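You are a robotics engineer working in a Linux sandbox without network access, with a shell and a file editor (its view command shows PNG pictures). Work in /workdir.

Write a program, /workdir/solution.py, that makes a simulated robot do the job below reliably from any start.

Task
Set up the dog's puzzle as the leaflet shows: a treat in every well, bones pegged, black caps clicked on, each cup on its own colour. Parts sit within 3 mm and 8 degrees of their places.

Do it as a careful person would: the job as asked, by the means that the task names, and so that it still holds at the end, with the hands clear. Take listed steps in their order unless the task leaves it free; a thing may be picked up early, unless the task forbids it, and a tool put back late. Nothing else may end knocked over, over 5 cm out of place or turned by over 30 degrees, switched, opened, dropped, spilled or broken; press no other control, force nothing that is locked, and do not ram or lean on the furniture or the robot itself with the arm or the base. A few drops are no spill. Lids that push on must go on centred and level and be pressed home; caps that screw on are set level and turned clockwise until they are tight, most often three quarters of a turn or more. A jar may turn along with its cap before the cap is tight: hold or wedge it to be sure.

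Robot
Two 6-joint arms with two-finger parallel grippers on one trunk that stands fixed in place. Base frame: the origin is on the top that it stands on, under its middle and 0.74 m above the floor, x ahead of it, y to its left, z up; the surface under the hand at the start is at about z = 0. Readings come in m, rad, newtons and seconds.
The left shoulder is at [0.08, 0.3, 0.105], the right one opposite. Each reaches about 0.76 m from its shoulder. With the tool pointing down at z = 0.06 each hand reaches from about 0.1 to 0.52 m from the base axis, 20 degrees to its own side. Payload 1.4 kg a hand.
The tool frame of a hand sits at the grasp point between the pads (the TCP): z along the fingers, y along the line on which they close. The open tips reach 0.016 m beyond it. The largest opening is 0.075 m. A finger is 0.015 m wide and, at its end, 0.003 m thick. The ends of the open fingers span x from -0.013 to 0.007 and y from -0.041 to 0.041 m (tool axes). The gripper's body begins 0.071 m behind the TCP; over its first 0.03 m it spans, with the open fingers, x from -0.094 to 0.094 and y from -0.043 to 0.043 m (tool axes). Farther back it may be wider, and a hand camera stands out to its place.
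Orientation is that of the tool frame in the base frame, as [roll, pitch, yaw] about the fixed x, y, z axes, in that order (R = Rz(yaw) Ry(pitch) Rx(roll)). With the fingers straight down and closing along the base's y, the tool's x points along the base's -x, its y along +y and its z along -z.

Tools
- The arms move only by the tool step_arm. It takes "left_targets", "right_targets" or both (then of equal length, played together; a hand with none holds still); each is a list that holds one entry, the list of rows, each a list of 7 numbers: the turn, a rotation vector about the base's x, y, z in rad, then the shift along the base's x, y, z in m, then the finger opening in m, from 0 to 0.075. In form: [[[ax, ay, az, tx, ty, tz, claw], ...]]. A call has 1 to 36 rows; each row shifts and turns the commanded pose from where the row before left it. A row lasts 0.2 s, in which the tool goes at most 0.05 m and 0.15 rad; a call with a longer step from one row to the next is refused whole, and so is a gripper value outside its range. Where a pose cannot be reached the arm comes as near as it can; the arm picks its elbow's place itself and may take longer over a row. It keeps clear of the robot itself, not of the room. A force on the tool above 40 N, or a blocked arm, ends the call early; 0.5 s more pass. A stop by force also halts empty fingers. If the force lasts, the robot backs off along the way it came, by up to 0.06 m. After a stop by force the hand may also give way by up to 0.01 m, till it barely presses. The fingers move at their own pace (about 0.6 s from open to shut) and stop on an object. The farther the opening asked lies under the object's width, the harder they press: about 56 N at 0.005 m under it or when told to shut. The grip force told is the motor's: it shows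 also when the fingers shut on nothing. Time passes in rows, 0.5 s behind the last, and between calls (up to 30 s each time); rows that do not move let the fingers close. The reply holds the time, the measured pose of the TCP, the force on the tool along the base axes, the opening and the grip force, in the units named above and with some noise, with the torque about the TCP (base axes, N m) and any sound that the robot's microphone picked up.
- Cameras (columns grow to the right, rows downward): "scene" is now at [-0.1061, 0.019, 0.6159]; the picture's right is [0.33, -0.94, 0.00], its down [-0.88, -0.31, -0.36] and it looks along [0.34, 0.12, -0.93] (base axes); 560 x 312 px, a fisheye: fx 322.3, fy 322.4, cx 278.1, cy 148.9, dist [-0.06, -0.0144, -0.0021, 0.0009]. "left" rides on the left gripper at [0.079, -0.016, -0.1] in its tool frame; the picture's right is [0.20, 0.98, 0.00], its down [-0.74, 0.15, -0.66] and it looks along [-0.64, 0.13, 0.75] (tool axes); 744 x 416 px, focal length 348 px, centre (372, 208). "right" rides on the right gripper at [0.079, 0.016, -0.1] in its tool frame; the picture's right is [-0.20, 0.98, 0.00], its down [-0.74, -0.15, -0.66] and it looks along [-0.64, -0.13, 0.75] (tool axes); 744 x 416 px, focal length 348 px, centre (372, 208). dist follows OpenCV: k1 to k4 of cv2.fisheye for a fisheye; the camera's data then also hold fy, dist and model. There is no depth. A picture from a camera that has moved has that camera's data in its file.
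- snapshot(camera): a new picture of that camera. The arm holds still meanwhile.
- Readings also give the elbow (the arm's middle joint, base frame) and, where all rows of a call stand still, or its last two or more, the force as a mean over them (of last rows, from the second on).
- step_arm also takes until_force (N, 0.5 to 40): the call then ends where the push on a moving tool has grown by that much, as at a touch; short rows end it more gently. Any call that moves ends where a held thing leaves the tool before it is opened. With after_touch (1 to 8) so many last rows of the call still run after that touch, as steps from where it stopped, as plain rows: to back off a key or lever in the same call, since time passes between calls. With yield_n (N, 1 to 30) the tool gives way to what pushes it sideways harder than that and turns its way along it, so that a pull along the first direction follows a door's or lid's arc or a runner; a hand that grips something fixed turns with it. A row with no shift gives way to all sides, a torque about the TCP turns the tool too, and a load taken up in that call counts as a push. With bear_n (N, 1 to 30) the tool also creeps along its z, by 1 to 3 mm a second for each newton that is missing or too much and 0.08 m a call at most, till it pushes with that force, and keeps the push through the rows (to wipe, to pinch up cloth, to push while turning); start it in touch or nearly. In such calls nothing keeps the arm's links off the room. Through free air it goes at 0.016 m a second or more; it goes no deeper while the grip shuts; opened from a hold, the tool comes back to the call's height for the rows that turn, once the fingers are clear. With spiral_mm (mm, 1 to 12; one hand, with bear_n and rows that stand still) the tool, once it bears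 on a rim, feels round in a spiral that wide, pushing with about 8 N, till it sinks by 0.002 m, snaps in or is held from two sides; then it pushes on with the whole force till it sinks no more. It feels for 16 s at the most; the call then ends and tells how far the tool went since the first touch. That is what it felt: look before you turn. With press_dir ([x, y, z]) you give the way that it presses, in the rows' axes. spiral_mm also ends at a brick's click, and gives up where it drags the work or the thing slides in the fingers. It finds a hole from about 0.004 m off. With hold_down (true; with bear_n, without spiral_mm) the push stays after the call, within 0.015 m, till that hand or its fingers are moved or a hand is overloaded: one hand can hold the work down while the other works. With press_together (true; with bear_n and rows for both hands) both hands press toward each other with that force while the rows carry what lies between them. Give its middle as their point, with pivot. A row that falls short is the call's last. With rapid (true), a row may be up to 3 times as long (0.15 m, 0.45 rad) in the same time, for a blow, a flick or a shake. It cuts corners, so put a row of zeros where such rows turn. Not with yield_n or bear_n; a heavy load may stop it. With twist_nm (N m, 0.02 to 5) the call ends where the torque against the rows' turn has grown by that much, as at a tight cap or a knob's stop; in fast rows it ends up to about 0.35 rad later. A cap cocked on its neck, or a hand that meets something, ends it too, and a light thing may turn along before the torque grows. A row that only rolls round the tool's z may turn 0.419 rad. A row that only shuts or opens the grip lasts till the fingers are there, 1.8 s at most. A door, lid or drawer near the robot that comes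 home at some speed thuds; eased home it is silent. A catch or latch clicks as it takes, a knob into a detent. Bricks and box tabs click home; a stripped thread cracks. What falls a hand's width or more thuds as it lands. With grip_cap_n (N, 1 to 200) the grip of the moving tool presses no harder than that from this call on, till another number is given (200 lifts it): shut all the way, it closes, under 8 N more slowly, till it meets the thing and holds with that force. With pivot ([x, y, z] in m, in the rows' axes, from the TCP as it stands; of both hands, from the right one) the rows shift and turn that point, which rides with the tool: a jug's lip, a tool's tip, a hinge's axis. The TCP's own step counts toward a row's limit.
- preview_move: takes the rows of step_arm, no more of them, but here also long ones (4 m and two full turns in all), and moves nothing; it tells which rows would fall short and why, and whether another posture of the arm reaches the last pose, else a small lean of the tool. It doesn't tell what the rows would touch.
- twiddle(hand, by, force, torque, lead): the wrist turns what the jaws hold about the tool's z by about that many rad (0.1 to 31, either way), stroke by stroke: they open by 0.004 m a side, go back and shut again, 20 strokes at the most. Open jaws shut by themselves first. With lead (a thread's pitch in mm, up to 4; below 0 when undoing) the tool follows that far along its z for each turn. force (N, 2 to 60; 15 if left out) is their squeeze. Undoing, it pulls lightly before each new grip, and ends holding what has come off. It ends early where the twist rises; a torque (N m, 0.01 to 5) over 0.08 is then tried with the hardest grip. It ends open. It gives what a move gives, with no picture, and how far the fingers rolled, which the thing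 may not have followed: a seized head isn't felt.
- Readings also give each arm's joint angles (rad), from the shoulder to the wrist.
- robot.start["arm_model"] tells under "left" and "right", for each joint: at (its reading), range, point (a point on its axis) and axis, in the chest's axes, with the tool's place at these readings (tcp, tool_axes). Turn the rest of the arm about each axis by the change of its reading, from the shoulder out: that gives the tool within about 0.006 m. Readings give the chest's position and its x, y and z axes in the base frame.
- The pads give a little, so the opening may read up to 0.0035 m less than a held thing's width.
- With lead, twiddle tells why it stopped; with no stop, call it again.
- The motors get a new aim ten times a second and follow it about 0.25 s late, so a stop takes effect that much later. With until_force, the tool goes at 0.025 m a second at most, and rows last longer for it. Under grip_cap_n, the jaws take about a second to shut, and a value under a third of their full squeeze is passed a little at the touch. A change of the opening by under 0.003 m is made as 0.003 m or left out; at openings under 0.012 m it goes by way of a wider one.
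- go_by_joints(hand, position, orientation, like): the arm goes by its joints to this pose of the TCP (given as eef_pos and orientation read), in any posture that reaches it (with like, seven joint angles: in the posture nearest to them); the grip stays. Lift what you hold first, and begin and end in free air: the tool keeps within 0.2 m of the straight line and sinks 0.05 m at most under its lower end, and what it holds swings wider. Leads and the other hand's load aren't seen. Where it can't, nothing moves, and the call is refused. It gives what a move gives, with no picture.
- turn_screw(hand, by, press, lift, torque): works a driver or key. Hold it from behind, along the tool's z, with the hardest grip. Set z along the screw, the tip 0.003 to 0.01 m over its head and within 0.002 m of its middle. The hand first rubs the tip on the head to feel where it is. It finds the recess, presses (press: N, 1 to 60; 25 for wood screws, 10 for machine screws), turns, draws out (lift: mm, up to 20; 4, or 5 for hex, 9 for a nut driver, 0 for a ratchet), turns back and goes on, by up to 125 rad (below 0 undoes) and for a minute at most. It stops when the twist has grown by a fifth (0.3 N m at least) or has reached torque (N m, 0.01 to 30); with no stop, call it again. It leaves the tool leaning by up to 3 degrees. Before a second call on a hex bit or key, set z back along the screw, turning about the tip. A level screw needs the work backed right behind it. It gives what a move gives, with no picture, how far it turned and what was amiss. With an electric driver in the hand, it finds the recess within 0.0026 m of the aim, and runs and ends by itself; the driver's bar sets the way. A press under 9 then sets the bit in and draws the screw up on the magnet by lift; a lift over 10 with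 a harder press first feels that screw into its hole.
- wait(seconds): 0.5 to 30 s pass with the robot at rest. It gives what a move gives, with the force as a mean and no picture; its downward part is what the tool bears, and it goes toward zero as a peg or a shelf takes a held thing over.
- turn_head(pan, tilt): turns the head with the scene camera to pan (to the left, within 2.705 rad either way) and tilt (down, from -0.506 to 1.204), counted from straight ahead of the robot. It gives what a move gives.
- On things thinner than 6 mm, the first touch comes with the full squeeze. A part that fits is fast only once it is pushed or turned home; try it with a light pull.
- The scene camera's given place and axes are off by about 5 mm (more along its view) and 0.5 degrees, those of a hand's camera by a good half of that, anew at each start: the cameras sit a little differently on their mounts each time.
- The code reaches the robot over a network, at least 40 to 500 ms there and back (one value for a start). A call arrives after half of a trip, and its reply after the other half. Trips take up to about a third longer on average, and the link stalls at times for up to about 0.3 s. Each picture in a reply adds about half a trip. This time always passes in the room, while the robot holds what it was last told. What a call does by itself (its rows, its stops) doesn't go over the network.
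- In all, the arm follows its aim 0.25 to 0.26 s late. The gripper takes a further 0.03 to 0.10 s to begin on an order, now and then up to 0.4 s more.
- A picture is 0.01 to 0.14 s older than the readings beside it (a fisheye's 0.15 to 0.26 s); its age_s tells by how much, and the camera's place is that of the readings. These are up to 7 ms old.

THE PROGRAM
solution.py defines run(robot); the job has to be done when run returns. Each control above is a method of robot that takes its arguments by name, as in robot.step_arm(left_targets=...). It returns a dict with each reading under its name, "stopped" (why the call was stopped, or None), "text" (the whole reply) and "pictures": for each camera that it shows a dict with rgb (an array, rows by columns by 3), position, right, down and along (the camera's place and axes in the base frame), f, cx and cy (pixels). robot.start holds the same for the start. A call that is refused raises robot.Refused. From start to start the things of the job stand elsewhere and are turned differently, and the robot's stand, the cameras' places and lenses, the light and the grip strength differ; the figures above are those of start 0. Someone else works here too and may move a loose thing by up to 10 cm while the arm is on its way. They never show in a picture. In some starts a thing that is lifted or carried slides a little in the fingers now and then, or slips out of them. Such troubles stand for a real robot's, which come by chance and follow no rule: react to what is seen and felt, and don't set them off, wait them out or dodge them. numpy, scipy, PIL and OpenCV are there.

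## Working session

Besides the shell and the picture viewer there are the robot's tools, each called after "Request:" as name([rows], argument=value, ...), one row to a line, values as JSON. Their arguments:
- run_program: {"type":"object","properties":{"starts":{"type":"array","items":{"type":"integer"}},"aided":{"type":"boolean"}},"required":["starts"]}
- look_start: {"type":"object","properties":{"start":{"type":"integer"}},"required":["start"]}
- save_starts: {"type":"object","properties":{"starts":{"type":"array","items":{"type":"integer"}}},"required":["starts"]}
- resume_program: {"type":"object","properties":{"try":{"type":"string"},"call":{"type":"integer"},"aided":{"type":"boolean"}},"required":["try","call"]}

Start 0 reads:
time: 0.0
left_eef_pos: [0.398, 0.293, 0.1134]
left_orientation: [-3.124, -0.008, -3.136]
left_force: [0.3, 0.1, -0.6]
left_torque: [0.02, 0.0, 0.01]
left_finger_gap: 0.075
left_finger_force: 0.1
left_joint angles: [0.01, 0.438, 0.0, 1.339, 1.374, 1.553, 0.016]
left_elbow: [0.1921, 0.2989, 0.344]
right_eef_pos: [0.3986, -0.2931, 0.1219]
right_orientation: [3.128, -0.017, 3.138]
right_force: [0.6, 0.1, 0.0]
right_torque: [0.0, 0.0, 0.02]
right_finger_gap: 0.075
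right_finger_force: 0.1
right_joint angles: [0.01, 0.452, 0.0, 1.285, 1.422, 1.557, 0.014]
right_elbow: [0.1948, -0.298, 0.343]
chest position: [0.0, -0.0001, 0.105]
chest axes: [[1.0, 0.0, 0.0], [0.0, 1.0, 0.0], [0.0, 0.0, 1.0]]
head pan, tilt: [0.339, 1.201]
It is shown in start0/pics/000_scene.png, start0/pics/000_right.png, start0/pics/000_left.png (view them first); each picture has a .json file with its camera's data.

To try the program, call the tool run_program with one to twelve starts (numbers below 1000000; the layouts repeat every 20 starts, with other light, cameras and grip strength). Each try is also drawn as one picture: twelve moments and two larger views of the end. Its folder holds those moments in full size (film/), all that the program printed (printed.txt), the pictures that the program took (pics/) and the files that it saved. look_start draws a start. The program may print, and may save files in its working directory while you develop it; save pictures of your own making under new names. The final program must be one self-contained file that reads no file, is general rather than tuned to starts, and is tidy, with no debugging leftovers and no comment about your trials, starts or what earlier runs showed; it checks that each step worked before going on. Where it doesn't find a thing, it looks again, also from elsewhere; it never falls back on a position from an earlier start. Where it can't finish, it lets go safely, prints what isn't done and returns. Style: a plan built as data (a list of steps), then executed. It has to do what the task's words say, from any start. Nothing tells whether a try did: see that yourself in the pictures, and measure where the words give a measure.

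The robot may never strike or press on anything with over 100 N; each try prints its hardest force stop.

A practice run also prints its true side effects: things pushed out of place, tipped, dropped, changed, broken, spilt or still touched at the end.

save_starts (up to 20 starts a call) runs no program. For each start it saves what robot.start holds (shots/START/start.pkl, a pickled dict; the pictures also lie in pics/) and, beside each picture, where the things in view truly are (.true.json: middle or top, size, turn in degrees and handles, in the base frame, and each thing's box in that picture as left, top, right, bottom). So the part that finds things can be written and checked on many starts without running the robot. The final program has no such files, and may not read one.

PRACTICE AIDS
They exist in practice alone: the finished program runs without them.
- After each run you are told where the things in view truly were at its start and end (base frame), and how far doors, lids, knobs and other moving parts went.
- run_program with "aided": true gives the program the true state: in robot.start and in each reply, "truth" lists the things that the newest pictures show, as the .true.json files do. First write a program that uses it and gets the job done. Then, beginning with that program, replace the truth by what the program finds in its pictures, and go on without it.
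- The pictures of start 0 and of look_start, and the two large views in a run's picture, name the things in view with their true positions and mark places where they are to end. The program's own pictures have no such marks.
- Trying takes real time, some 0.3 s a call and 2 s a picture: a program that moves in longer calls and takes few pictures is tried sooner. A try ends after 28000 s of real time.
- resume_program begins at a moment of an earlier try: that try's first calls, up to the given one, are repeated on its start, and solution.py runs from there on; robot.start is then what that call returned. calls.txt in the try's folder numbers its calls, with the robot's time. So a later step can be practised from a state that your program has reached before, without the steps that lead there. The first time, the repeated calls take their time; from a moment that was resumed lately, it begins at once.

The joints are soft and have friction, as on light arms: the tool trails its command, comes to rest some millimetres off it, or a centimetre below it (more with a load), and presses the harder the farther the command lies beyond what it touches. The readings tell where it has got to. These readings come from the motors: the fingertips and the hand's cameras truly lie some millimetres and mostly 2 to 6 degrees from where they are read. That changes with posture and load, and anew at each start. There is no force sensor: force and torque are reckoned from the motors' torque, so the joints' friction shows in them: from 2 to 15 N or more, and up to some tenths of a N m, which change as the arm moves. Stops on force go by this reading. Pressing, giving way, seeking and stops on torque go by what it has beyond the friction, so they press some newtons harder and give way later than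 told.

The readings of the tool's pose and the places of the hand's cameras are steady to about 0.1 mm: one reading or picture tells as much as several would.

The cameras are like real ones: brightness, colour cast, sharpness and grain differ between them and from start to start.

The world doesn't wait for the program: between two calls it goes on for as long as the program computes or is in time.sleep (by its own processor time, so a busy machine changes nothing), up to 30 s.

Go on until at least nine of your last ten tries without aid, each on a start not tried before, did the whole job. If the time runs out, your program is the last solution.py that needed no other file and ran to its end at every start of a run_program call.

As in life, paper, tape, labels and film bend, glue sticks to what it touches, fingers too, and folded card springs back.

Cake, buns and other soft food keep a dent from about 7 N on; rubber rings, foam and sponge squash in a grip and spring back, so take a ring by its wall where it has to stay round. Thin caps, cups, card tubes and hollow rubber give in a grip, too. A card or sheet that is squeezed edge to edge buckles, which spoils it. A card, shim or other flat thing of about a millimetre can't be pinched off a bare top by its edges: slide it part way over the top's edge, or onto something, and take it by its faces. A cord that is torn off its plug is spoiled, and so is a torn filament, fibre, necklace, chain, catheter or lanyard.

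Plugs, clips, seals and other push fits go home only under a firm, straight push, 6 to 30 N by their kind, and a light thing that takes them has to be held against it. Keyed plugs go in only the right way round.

```bash
cd /workdir; ls -laR . | head -50; cat start0/pics/*.json; nproc; free -g; python3 -V; pip list 2>/dev/null
```

```text
.:
total 16
drwxr-xr-x  4 agent agent 4096 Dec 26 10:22 .
drwxr-xr-x 22 root  root  4096 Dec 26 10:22 ..
drwxr-xr-x  2 agent agent 4096 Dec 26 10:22 pics
drwxr-xr-x  3 agent agent 4096 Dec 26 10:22 start0

./pics:
total 8
drwxr-xr-x 2 agent agent 4096 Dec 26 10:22 .
drwxr-xr-x 4 agent agent 4096 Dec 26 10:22 ..

./start0:
total 12
drwxr-xr-x 3 agent agent 4096 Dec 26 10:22 .
drwxr-xr-x 4 agent agent 4096 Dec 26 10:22 ..
drwxr-xr-x 2 agent agent 4096 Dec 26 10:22 pics

./start0/pics:
total 1120
drwxr-xr-x 2 agent agent   4096 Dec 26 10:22 .
drwxr-xr-x 3 agent agent   4096 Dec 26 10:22 ..
-rw-r--r-- 1 agent agent    199 Jan  1  1970 000_left.json
-rw-r--r-- 1 agent agent 364216 Jan  1  1970 000_left.png
-rw-r--r-- 1 agent agent    199 Jan  1  1970 000_right.json
-rw-r--r-- 1 agent agent 465632 Jan  1  1970 000_right.png
-rw-r--r-- 1 agent agent    273 Jan  1  1970 000_scene.json
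-rw-r--r-- 1 agent agent 290900 Jan  1  1970 000_scene.png
{"position": [0.3212, 0.2796, 0.2142], "right": [-0.2075, 0.9781, -0.0151], "down": [0.7428, 0.1676, 0.6482], "along": [0.6365, 0.1233, -0.7613], "f": 348.3, "cx": 372.0, "cy": 208.0, "age_s": 0.045}{"position": [0.3226, -0.2784, 0.2228], "right": [0.2054, 0.9786, 0.0108], "down": [0.7493, -0.1644, 0.6415], "along": [0.6296, -0.1237, -0.767], "f": 348.3, "cx": 372.0, "cy": 208.0, "age_s": 0.017}{"position": [-0.1061, 0.019, 0.6159], "right": [0.3322, -0.9432, 0.0], "down": [-0.8791, -0.3096, -0.3624], "along": [0.3418, 0.1204, -0.932], "f": 322.3, "cx": 278.1, "cy": 148.9, "fy": 322.4, "dist": [-0.06, -0.0144, -0.0021, 0.0009], "model": "fisheye", "age_s": 0.185}2
               total        used        free      shared  buff/cache   available
Mem:               3           0           3           0           0           3
Swap:              0           0           0
Python 3.13.15
```

View /workdir/start0/pics/000_scene.png

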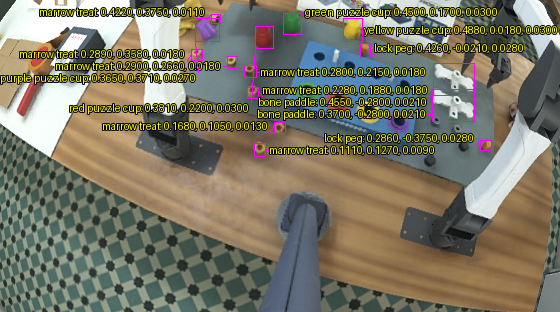

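View /workdir/start0/pics/000_right.png

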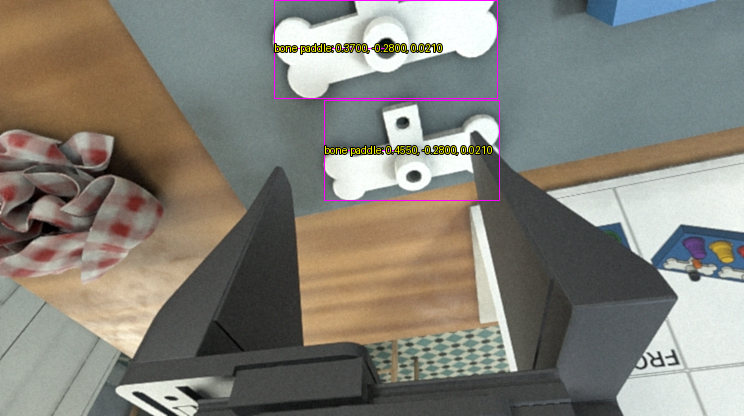

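View /workdir/start0/pics/000_left.png

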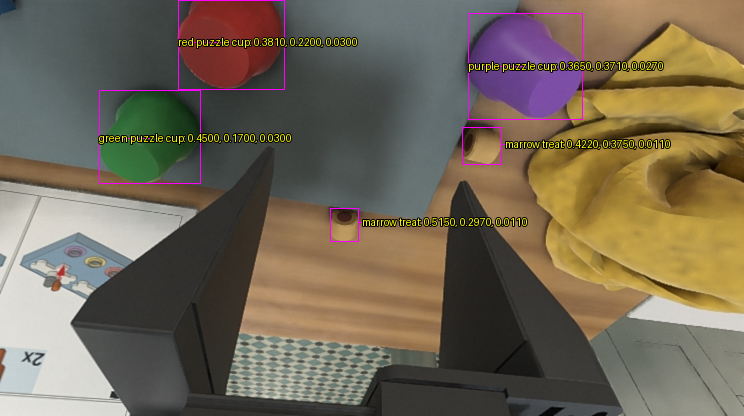

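Request:
save_starts(starts=[0,1,2,3,4,5,6,7,8,9,10,11,12,13,14,15,16,17,18,19])

```text
shots/0: start.pkl, pics/000_scene.true.json, pics/000_right.true.json, pics/000_left.true.json
shots/1: start.pkl, pics/000_scene.true.json, pics/000_right.true.json, pics/000_left.true.json
shots/2: start.pkl, pics/000_scene.true.json, pics/000_right.true.json, pics/000_left.true.json
shots/3: start.pkl, pics/000_scene.true.json, pics/000_right.true.json, pics/000_left.true.json
shots/4: start.pkl, pics/000_scene.true.json, pics/000_right.true.json, pics/000_left.true.json
shots/5: start.pkl, pics/000_scene.true.json, pics/000_right.true.json, pics/000_left.true.json
shots/6: start.pkl, pics/000_scene.true.json, pics/000_right.true.json, pics/000_left.true.json
shots/7: start.pkl, pics/000_scene.true.json, pics/000_right.true.json, pics/000_left.true.json
shots/8: start.pkl, pics/000_scene.true.json, pics/000_right.true.json, pics/000_left.true.json
shots/9: start.pkl, pics/000_scene.true.json, pics/000_right.true.json, pics/000_left.true.json
shots/10: start.pkl, pics/000_scene.true.json, pics/000_right.true.json, pics/000_left.true.json
shots/11: start.pkl, pics/000_scene.true.json, pics/000_right.true.json, pics/000_left.true.json
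shots/12: start.pkl, pics/000_scene.true.json, pics/000_right.true.json, pics/000_left.true.json
shots/13: start.pkl, pics/000_scene.true.json, pics/000_right.true.json, pics/000_left.true.json
shots/14: start.pkl, pics/000_scene.true.json, pics/000_right.true.json, pics/000_left.true.json
shots/15: start.pkl, pics/000_scene.true.json, pics/000_right.true.json, pics/000_left.true.json
shots/16: start.pkl, pics/000_scene.true.json, pics/000_right.true.json, pics/000_left.true.json
shots/17: start.pkl, pics/000_scene.true.json, pics/000_right.true.json, pics/000_left.true.json
shots/18: start.pkl, pics/000_scene.true.json, pics/000_right.true.json, pics/000_left.true.json
shots/19: start.pkl, pics/000_scene.true.json, pics/000_right.true.json, pics/000_left.true.json
```

Request:
look_start(start=1)

```text
time: 0.0
left_eef_pos: [0.3977, 0.2939, 0.1158]
left_orientation: [-3.129, -0.01, -3.133]
left_force: [0.4, -0.8, -1.4]
left_torque: [-0.02, 0.04, -0.02]
left_finger_gap: 0.0751
left_finger_force: 0.1
left_joint angles: [0.009, 0.438, 0.0, 1.326, 1.388, 1.559, 0.019]
left_elbow: [0.192, 0.2989, 0.344]
right_eef_pos: [0.3979, -0.2945, 0.1232]
right_orientation: [3.131, -0.014, 3.133]
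right_force: [0.6, 0.2, 0.1]
right_torque: [-0.02, -0.01, -0.01]
right_finger_gap: 0.0751
right_finger_force: 0.0
right_joint angles: [0.009, 0.445, 0.0, 1.288, 1.422, 1.56, 0.017]
right_elbow: [0.194, -0.2992, 0.3431]
chest position: [0.0, -0.0001, 0.105]
chest axes: [[1.0, 0.0, 0.0], [0.0, 1.0, 0.0], [0.0, 0.0, 1.0]]
head pan, tilt: [0.246, 1.059]
pictures: runs/002_start1/pics/000_scene.png, runs/002_start1/pics/000_right.png, runs/002_start1/pics/000_left.png
```

```bash
cd /workdir; for f in shots/0/pics/*.true.json; do echo $f; cat $f; echo; done; python3 -c "
import pickle
s=pickle.load(open('shots/0/start.pkl','rb'))
for k,v in s.items():
    if k=='pictures':
        for c,p in v.items(): print(c,{a:(b if a!='rgb' else b.shape) for a,b in p.items()})
    else: print(k,repr(v))
"; python3 -c "
import cv2,scipy,numpy,PIL;print(cv2.__version__,scipy.__version__,numpy.__version__,PIL.__version__)"; python3 -c "import matplotlib"; python3 -c "import sklearn"; which gcc g++
```

```text
shots/0/pics/000_left.true.json
{"time_s": 0.0, "things": [{"name": "marrow treat", "centre": [0.111, 0.127, 0.009], "size": [0.022, 0.022, 0.018], "yaw": 135.0, "tilt": 0, "foot_top_z": [0.0, 0.018]}, {"name": "marrow treat", "centre": [0.168, 0.105, 0.013], "size": [0.022, 0.022, 0.018], "yaw": -76.0, "tilt": 31, "foot_top_z": [-0.002, 0.027]}, {"name": "marrow treat", "centre": [0.228, 0.188, 0.018], "size": [0.022, 0.022, 0.018], "yaw": -128.0, "tilt": 0, "foot_top_z": [0.009, 0.027]}, {"name": "marrow treat", "centre": [0.28, 0.215, 0.018], "size": [0.022, 0.022, 0.018], "yaw": 166.0, "tilt": 0, "foot_top_z": [0.009, 0.027]}, {"name": "marrow treat", "centre": [0.515, 0.297, 0.011], "size": [0.022, 0.022, 0.018], "yaw": 96.0, "tilt": 90, "foot_top_z": [-0.004, 0.026], "box": [330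, 208, 358, 241]}, {"name": "marrow treat", "centre": [0.289, 0.358, 0.018], "size": [0.022, 0.022, 0.018], "yaw": -173.0, "tilt": 0, "foot_top_z": [0.009, 0.027]}, {"name": "marrow treat", "centre": [0.422, 0.375, 0.011], "size": [0.022, 0.022, 0.018], "yaw": 178.0, "tilt": 90, "foot_top_z": [-0.003, 0.024], "box": [462, 127, 501, 164]}, {"name": "marrow treat", "centre": [0.29, 0.266, 0.018], "size": [0.022, 0.022, 0.018], "yaw": -47.0, "tilt": 0, "foot_top_z": [0.009, 0.027]}, {"name": "green puzzle cup", "centre": [0.45, 0.17, 0.03], "size": [0.044, 0.044, 0.042], "yaw": -90.0, "tilt": 0, "foot_top_z": [0.009, 0.051], "box": [99, 90, 200, 183]}, {"name": "red puzzle cup", "centre": [0.381, 0.22, 0.03], "size": [0.044, 0.044, 0.042], "yaw": 21.0, "tilt": 0, "foot_top_z": [0.009, 0.051], "box": [178, 0, 284, 89]}, {"name": "yellow puzzle cup", "centre": [0.488, 0.018, 0.03], "size": [0.044, 0.044, 0.042], "yaw": 1.0, "tilt": 0, "foot_top_z": [0.009, 0.051]}, {"name": "purple puzzle cup", "centre": [0.365, 0.371, 0.027], "size": [0.044, 0.044, 0.042], "yaw": 114.0, "tilt": 21, "foot_top_z": [-0.002, 0.057], "box": [468, 13, 582, 119]}, {"name": "bone paddle", "centre": [0.455, -0.28, 0.021], "size": [0.123, 0.066, 0.024], "yaw": -90.0, "tilt": 0, "foot_top_z": [0.009, 0.033]}, {"name": "lock peg", "centre": [0.426, -0.021, 0.028], "size": [0.018, 0.018, 0.038], "yaw": 149.0, "tilt": 0, "foot_top_z": [0.009, 0.047]}, {"name": "bone paddle", "centre": [0.37, -0.28, 0.021], "size": [0.123, 0.066, 0.024], "yaw": -90.0, "tilt": 0, "foot_top_z": [0.009, 0.033]}, {"name": "lock peg", "centre": [0.286, -0.375, 0.028], "size": [0.018, 0.018, 0.038], "yaw": -60.0, "tilt": 0, "foot_top_z": [0.009, 0.047]}]}
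shots/0/pics/000_right.true.json
{"time_s": 0.0, "things": [{"name": "marrow treat", "centre": [0.111, 0.127, 0.009], "size": [0.022, 0.022, 0.018], "yaw": 135.0, "tilt": 0, "foot_top_z": [0.0, 0.018]}, {"name": "marrow treat", "centre": [0.168, 0.105, 0.013], "size": [0.022, 0.022, 0.018], "yaw": -76.0, "tilt": 31, "foot_top_z": [-0.002, 0.027]}, {"name": "marrow treat", "centre": [0.228, 0.188, 0.018], "size": [0.022, 0.022, 0.018], "yaw": -128.0, "tilt": 0, "foot_top_z": [0.009, 0.027]}, {"name": "marrow treat", "centre": [0.28, 0.215, 0.018], "size": [0.022, 0.022, 0.018], "yaw": 166.0, "tilt": 0, "foot_top_z": [0.009, 0.027]}, {"name": "marrow treat", "centre": [0.515, 0.297, 0.011], "size": [0.022, 0.022, 0.018], "yaw": 96.0, "tilt": 90, "foot_top_z": [-0.004, 0.026]}, {"name": "marrow treat", "centre": [0.289, 0.358, 0.018], "size": [0.022, 0.022, 0.018], "yaw": -173.0, "tilt": 0, "foot_top_z": [0.009, 0.027]}, {"name": "marrow treat", "centre": [0.422, 0.375, 0.011], "size": [0.022, 0.022, 0.018], "yaw": 178.0, "tilt": 90, "foot_top_z": [-0.003, 0.024]}, {"name": "marrow treat", "centre": [0.29, 0.266, 0.018], "size": [0.022, 0.022, 0.018], "yaw": -47.0, "tilt": 0, "foot_top_z": [0.009, 0.027]}, {"name": "green puzzle cup", "centre": [0.45, 0.17, 0.03], "size": [0.044, 0.044, 0.042], "yaw": -90.0, "tilt": 0, "foot_top_z": [0.009, 0.051]}, {"name": "red puzzle cup", "centre": [0.381, 0.22, 0.03], "size": [0.044, 0.044, 0.042], "yaw": 21.0, "tilt": 0, "foot_top_z": [0.009, 0.051]}, {"name": "yellow puzzle cup", "centre": [0.488, 0.018, 0.03], "size": [0.044, 0.044, 0.042], "yaw": 1.0, "tilt": 0, "foot_top_z": [0.009, 0.051]}, {"name": "purple puzzle cup", "centre": [0.365, 0.371, 0.027], "size": [0.044, 0.044, 0.042], "yaw": 114.0, "tilt": 21, "foot_top_z": [-0.002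, 0.057]}, {"name": "bone paddle", "centre": [0.455, -0.28, 0.021], "size": [0.123, 0.066, 0.024], "yaw": -90.0, "tilt": 0, "foot_top_z": [0.009, 0.033], "box": [324, 100, 499, 200]}, {"name": "lock peg", "centre": [0.426, -0.021, 0.028], "size": [0.018, 0.018, 0.038], "yaw": 149.0, "tilt": 0, "foot_top_z": [0.009, 0.047]}, {"name": "bone paddle", "centre": [0.37, -0.28, 0.021], "size": [0.123, 0.066, 0.024], "yaw": -90.0, "tilt": 0, "foot_top_z": [0.009, 0.033], "box": [274, 0, 497, 98]}, {"name": "lock peg", "centre": [0.286, -0.375, 0.028], "size": [0.018, 0.018, 0.038], "yaw": -60.0, "tilt": 0, "foot_top_z": [0.009, 0.047]}]}
shots/0/pics/000_scene.true.json
{"time_s": 0.0, "things": [{"name": "marrow treat", "centre": [0.111, 0.127, 0.009], "size": [0.022, 0.022, 0.018], "yaw": 135.0, "tilt": 0, "foot_top_z": [0.0, 0.018], "box": [254, 143, 265, 156]}, {"name": "marrow treat", "centre": [0.168, 0.105, 0.013], "size": [0.022, 0.022, 0.018], "yaw": -76.0, "tilt": 31, "foot_top_z": [-0.002, 0.027], "box": [274, 122, 285, 133]}, {"name": "marrow treat", "centre": [0.228, 0.188, 0.018], "size": [0.022, 0.022, 0.018], "yaw": -128.0, "tilt": 0, "foot_top_z": [0.009, 0.027], "box": [247, 87, 258, 98]}, {"name": "marrow treat", "centre": [0.28, 0.215, 0.018], "size": [0.022, 0.022, 0.018], "yaw": 166.0, "tilt": 0, "foot_top_z": [0.009, 0.027], "box": [244, 65, 256, 77]}, {"name": "marrow treat", "centre": [0.515, 0.297, 0.011], "size": [0.022, 0.022, 0.018], "yaw": 96.0, "tilt": 90, "foot_top_z": [-0.004, 0.026]}, {"name": "marrow treat", "centre": [0.289, 0.358, 0.018], "size": [0.022, 0.022, 0.018], "yaw": -173.0, "tilt": 0, "foot_top_z": [0.009, 0.027], "box": [191, 49, 202, 60]}, {"name": "marrow treat", "centre": [0.422, 0.375, 0.011], "size": [0.022, 0.022, 0.018], "yaw":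 178.0, "tilt": 90, "foot_top_z": [-0.003, 0.024], "box": [211, 14, 220, 23]}, {"name": "marrow treat", "centre": [0.29, 0.266, 0.018], "size": [0.022, 0.022, 0.018], "yaw": -47.0, "tilt": 0, "foot_top_z": [0.009, 0.027], "box": [227, 56, 237, 68]}, {"name": "green puzzle cup", "centre": [0.45, 0.17, 0.03], "size": [0.044, 0.044, 0.042], "yaw": -90.0, "tilt": 0, "foot_top_z": [0.009, 0.051], "box": [283, 13, 301, 34]}, {"name": "red puzzle cup", "centre": [0.381, 0.22, 0.03], "size": [0.044, 0.044, 0.042], "yaw": 21.0, "tilt": 0, "foot_top_z": [0.009, 0.051], "box": [255, 26, 273, 48]}, {"name": "yellow puzzle cup", "centre": [0.488, 0.018, 0.03], "size": [0.044, 0.044, 0.042], "yaw": 1.0, "tilt": 0, "foot_top_z": [0.009, 0.051], "box": [343, 18, 362, 41]}, {"name": "purple puzzle cup", "centre": [0.365, 0.371, 0.027], "size": [0.044, 0.044, 0.042], "yaw": 114.0, "tilt": 21, "foot_top_z": [-0.002, 0.057], "box": [195, 18, 219, 41]}, {"name": "bone paddle", "centre": [0.455, -0.28, 0.021], "size": [0.123, 0.066, 0.024], "yaw": -90.0, "tilt": 0, "foot_top_z": [0.009, 0.033], "box": [433, 63, 474, 95]}, {"name": "lock peg", "centre": [0.426, -0.021, 0.028], "size": [0.018, 0.018, 0.038], "yaw": 149.0, "tilt": 0, "foot_top_z": [0.009, 0.047], "box": [360, 43, 370, 57]}, {"name": "bone paddle", "centre": [0.37, -0.28, 0.021], "size": [0.123, 0.066, 0.024], "yaw": -90.0, "tilt": 0, "foot_top_z": [0.009, 0.033], "box": [432, 89, 474, 121]}, {"name": "lock peg", "centre": [0.286, -0.375, 0.028], "size": [0.018, 0.018, 0.038], "yaw": -60.0, "tilt": 0, "foot_top_z": [0.009, 0.047], "box": [480, 140, 491, 150]}]}
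stopped None
text 'time: 0.0\nleft_eef_pos: [0.398, 0.293, 0.1134]\nleft_orientation: [-3.124, -0.008, -3.136]\nleft_force: [0.3, 0.1, -0.6]\nleft_torque: [0.02, 0.0, 0.01]\nleft_finger_gap: 0.075\nleft_finger_force: 0.1\nleft_joint angles: [0.01, 0.438, 0.0, 1.339, 1.374, 1.553, 0.016]\nleft_elbow: [0.1921, 0.2989, 0.344]\nright_eef_pos: [0.3986, -0.2931, 0.1219]\nright_orientation: [3.128, -0.017, 3.138]\nright_force: [0.6, 0.1, 0.0]\nright_torque: [0.0, 0.0, 0.02]\nright_finger_gap: 0.075\nright_finger_force: 0.1\nright_joint angles: [0.01, 0.452, 0.0, 1.285, 1.422, 1.557, 0.014]\nright_elbow: [0.1948, -0.298, 0.343]\nchest position: [0.0, -0.0001, 0.105]\nchest axes: [[1.0, 0.0, 0.0], [0.0, 1.0, 0.0], [0.0, 0.0, 1.0]]\nhead pan, tilt: [0.339, 1.201]'
time 0.0
left_eef_pos [0.398, 0.293, 0.1134]
left_orientation [-3.124, -0.008, -3.136]
left_force [0.3, 0.1, -0.6]
left_torque [0.02, 0.0, 0.01]
left_finger_gap 0.075
left_finger_force 0.1
left_joint angles [0.01, 0.438, 0.0, 1.339, 1.374, 1.553, 0.016]
left_elbow [0.1921, 0.2989, 0.344]
right_eef_pos [0.3986, -0.2931, 0.1219]
right_orientation [3.128, -0.017, 3.138]
right_force [0.6, 0.1, 0.0]
right_torque [0.0, 0.0, 0.02]
right_finger_gap 0.075
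right_finger_force 0.1
right_joint angles [0.01, 0.452, 0.0, 1.285, 1.422, 1.557, 0.014]
right_elbow [0.1948, -0.298, 0.343]
chest position [0.0, -0.0001, 0.105]
chest axes [[1.0, 0.0, 0.0], [0.0, 1.0, 0.0], [0.0, 0.0, 1.0]]
head pan, tilt [0.339, 1.201]
scene {'position': array([-0.1061,  0.019 ,  0.6159]), 'right': array([ 0.3322, -0.9432,  0.    ]), 'down': array([-0.8791, -0.3096, -0.3624]), 'along': array([ 0.3418,  0.1204, -0.932 ]), 'f': 322.3, 'cx': 278.1, 'cy': 148.9, 'fy': 322.4, 'dist': array([-0.06  , -0.0144, -0.0021,  0.0009]), 'model': 'fisheye', 'age_s': 0.185, 'rgb': (312, 560, 3)}
right {'position': array([ 0.3226, -0.2784,  0.2228]), 'right': array([0.2054, 0.9786, 0.0108]), 'down': array([ 0.7493, -0.1644,  0.6415]), 'along': array([ 0.6296, -0.1237, -0.767 ]), 'f': 348.3, 'cx': 372.0, 'cy': 208.0, 'age_s': 0.017, 'rgb': (416, 744, 3)}
left {'position': array([0.3212, 0.2796, 0.2142]), 'right': array([-0.2075,  0.9781, -0.0151]), 'down': array([0.7428, 0.1676, 0.6482]), 'along': array([ 0.6365,  0.1233, -0.7613]), 'f': 348.3, 'cx': 372.0, 'cy': 208.0, 'age_s': 0.045, 'rgb': (416, 744, 3)}
arm_model {'left': {'at': [0.01065, 0.43755, 0.0, 1.33814, 1.3741, 1.55369, 0.01518], 'range': [[-2.58309, 3.01942], [-1.53589, 2.05949], [0.0, 0.0], [0.03491, 3.05433], [-1.53589, 1.53589], [0.03491, 3.10669], [-2.05949, 2.05949]], 'point': [[0.06, 0.3, -0.0409], [0.08, 0.2998, 0.0], [0.08, 0.2998, 0.0], [0.1918, 0.2986, 0.2392], [0.4439, 0.2959, 0.2481], [0.4828, 0.2955, 0.1738], [0.443, 0.2953, 0.1388]], 'axis': [[0.0, 0.0, -1.0], [0.0107, 0.9999, 0.0], [0.0, 0.0, 0.0], [0.0107, 0.9999, 0.0], [0.0107, 0.9999, 0.0], [0.9999, -0.0107, -0.0081], [0.0082, 0.0171, 0.9998]], 'slides': [False, False, False, False, False, False, False], 'tcp': [0.398, 0.2929, 0.0082], 'tool_axes':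 [[-1.0, -0.0044, 0.0083], [-0.0046, 0.9998, -0.0171], [-0.0082, -0.0171, -0.9998]]}, 'right': {'at': [0.01134, 0.45169, 0.0, 1.28509, 1.42227, 1.55614, 0.01414], 'range': [[-2.58309, 3.01942], [-1.53589, 2.05949], [0.0, 0.0], [0.03491, 3.05433], [-1.53589, 1.53589], [0.03491, 3.10669], [-2.05949, 2.05949]], 'point': [[0.06, -0.3, -0.0409], [0.08, -0.2997, 0.0], [0.08, -0.2997, 0.0], [0.1952, -0.2984, 0.2376], [0.4467, -0.2956, 0.2563], [0.485, -0.2952, 0.1816], [0.4448, -0.2951, 0.147]], 'axis': [[0.0, 0.0, 1.0], [-0.0113, 0.9999, 0.0], [0.0, 0.0, 0.0], [-0.0113, 0.9999, 0.0], [-0.0113, 0.9999, 0.0], [-0.9998, -0.0113, 0.0174], [-0.0176, 0.0145, -0.9997]], 'slides': [False, False, False, False, False, False, False], 'tcp': [0.3985, -0.2931, 0.0168], 'tool_axes': [[-0.9998, 0.0028, 0.0176], [0.003, 0.9999, 0.0145], [-0.0176, 0.0145, -0.9997]]}}
4.12.0 1.16.1 2.3.5 12.3.0Traceback (most recent call last):
  File "<string>", line 1, in <module>
    import matplotlib
ModuleNotFoundError: No module named 'matplotlib'
Traceback (most recent call last):
  File "<string>", line 1, in <module>
    import sklearn
ModuleNotFoundError: No module named 'sklearn'
which: no gcc in (/usr/local/sbin:/usr/local/bin:/usr/sbin:/usr/bin:/sbin:/bin)
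which: no g++ in (/usr/local/sbin:/usr/local/bin:/usr/sbin:/usr/bin:/sbin:/bin)
```

View /workdir/runs/002_start1/pics/000_scene.png

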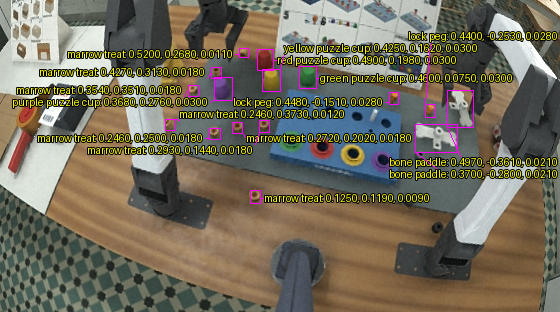

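```bash
cd /workdir; mkdir -p v; cat > mont.py <<'E'
import pickle,cv2,numpy as np,sys
def load(i): return pickle.load(open(f'shots/{i}/start.pkl','rb'))
for g in range(5):
    ims=[cv2.resize(load(i)['pictures']['scene']['rgb'],None,fx=1.75,fy=1.75,interpolation=cv2.INTER_CUBIC) for i in range(g*4,g*4+4)]
    m=np.vstack([np.hstack(ims[:2]),np.hstack(ims[2:])])
    cv2.imwrite(f'v/m{g}.png',m[...,::-1])
E
python3 mont.py
```

```text
(no output)
```

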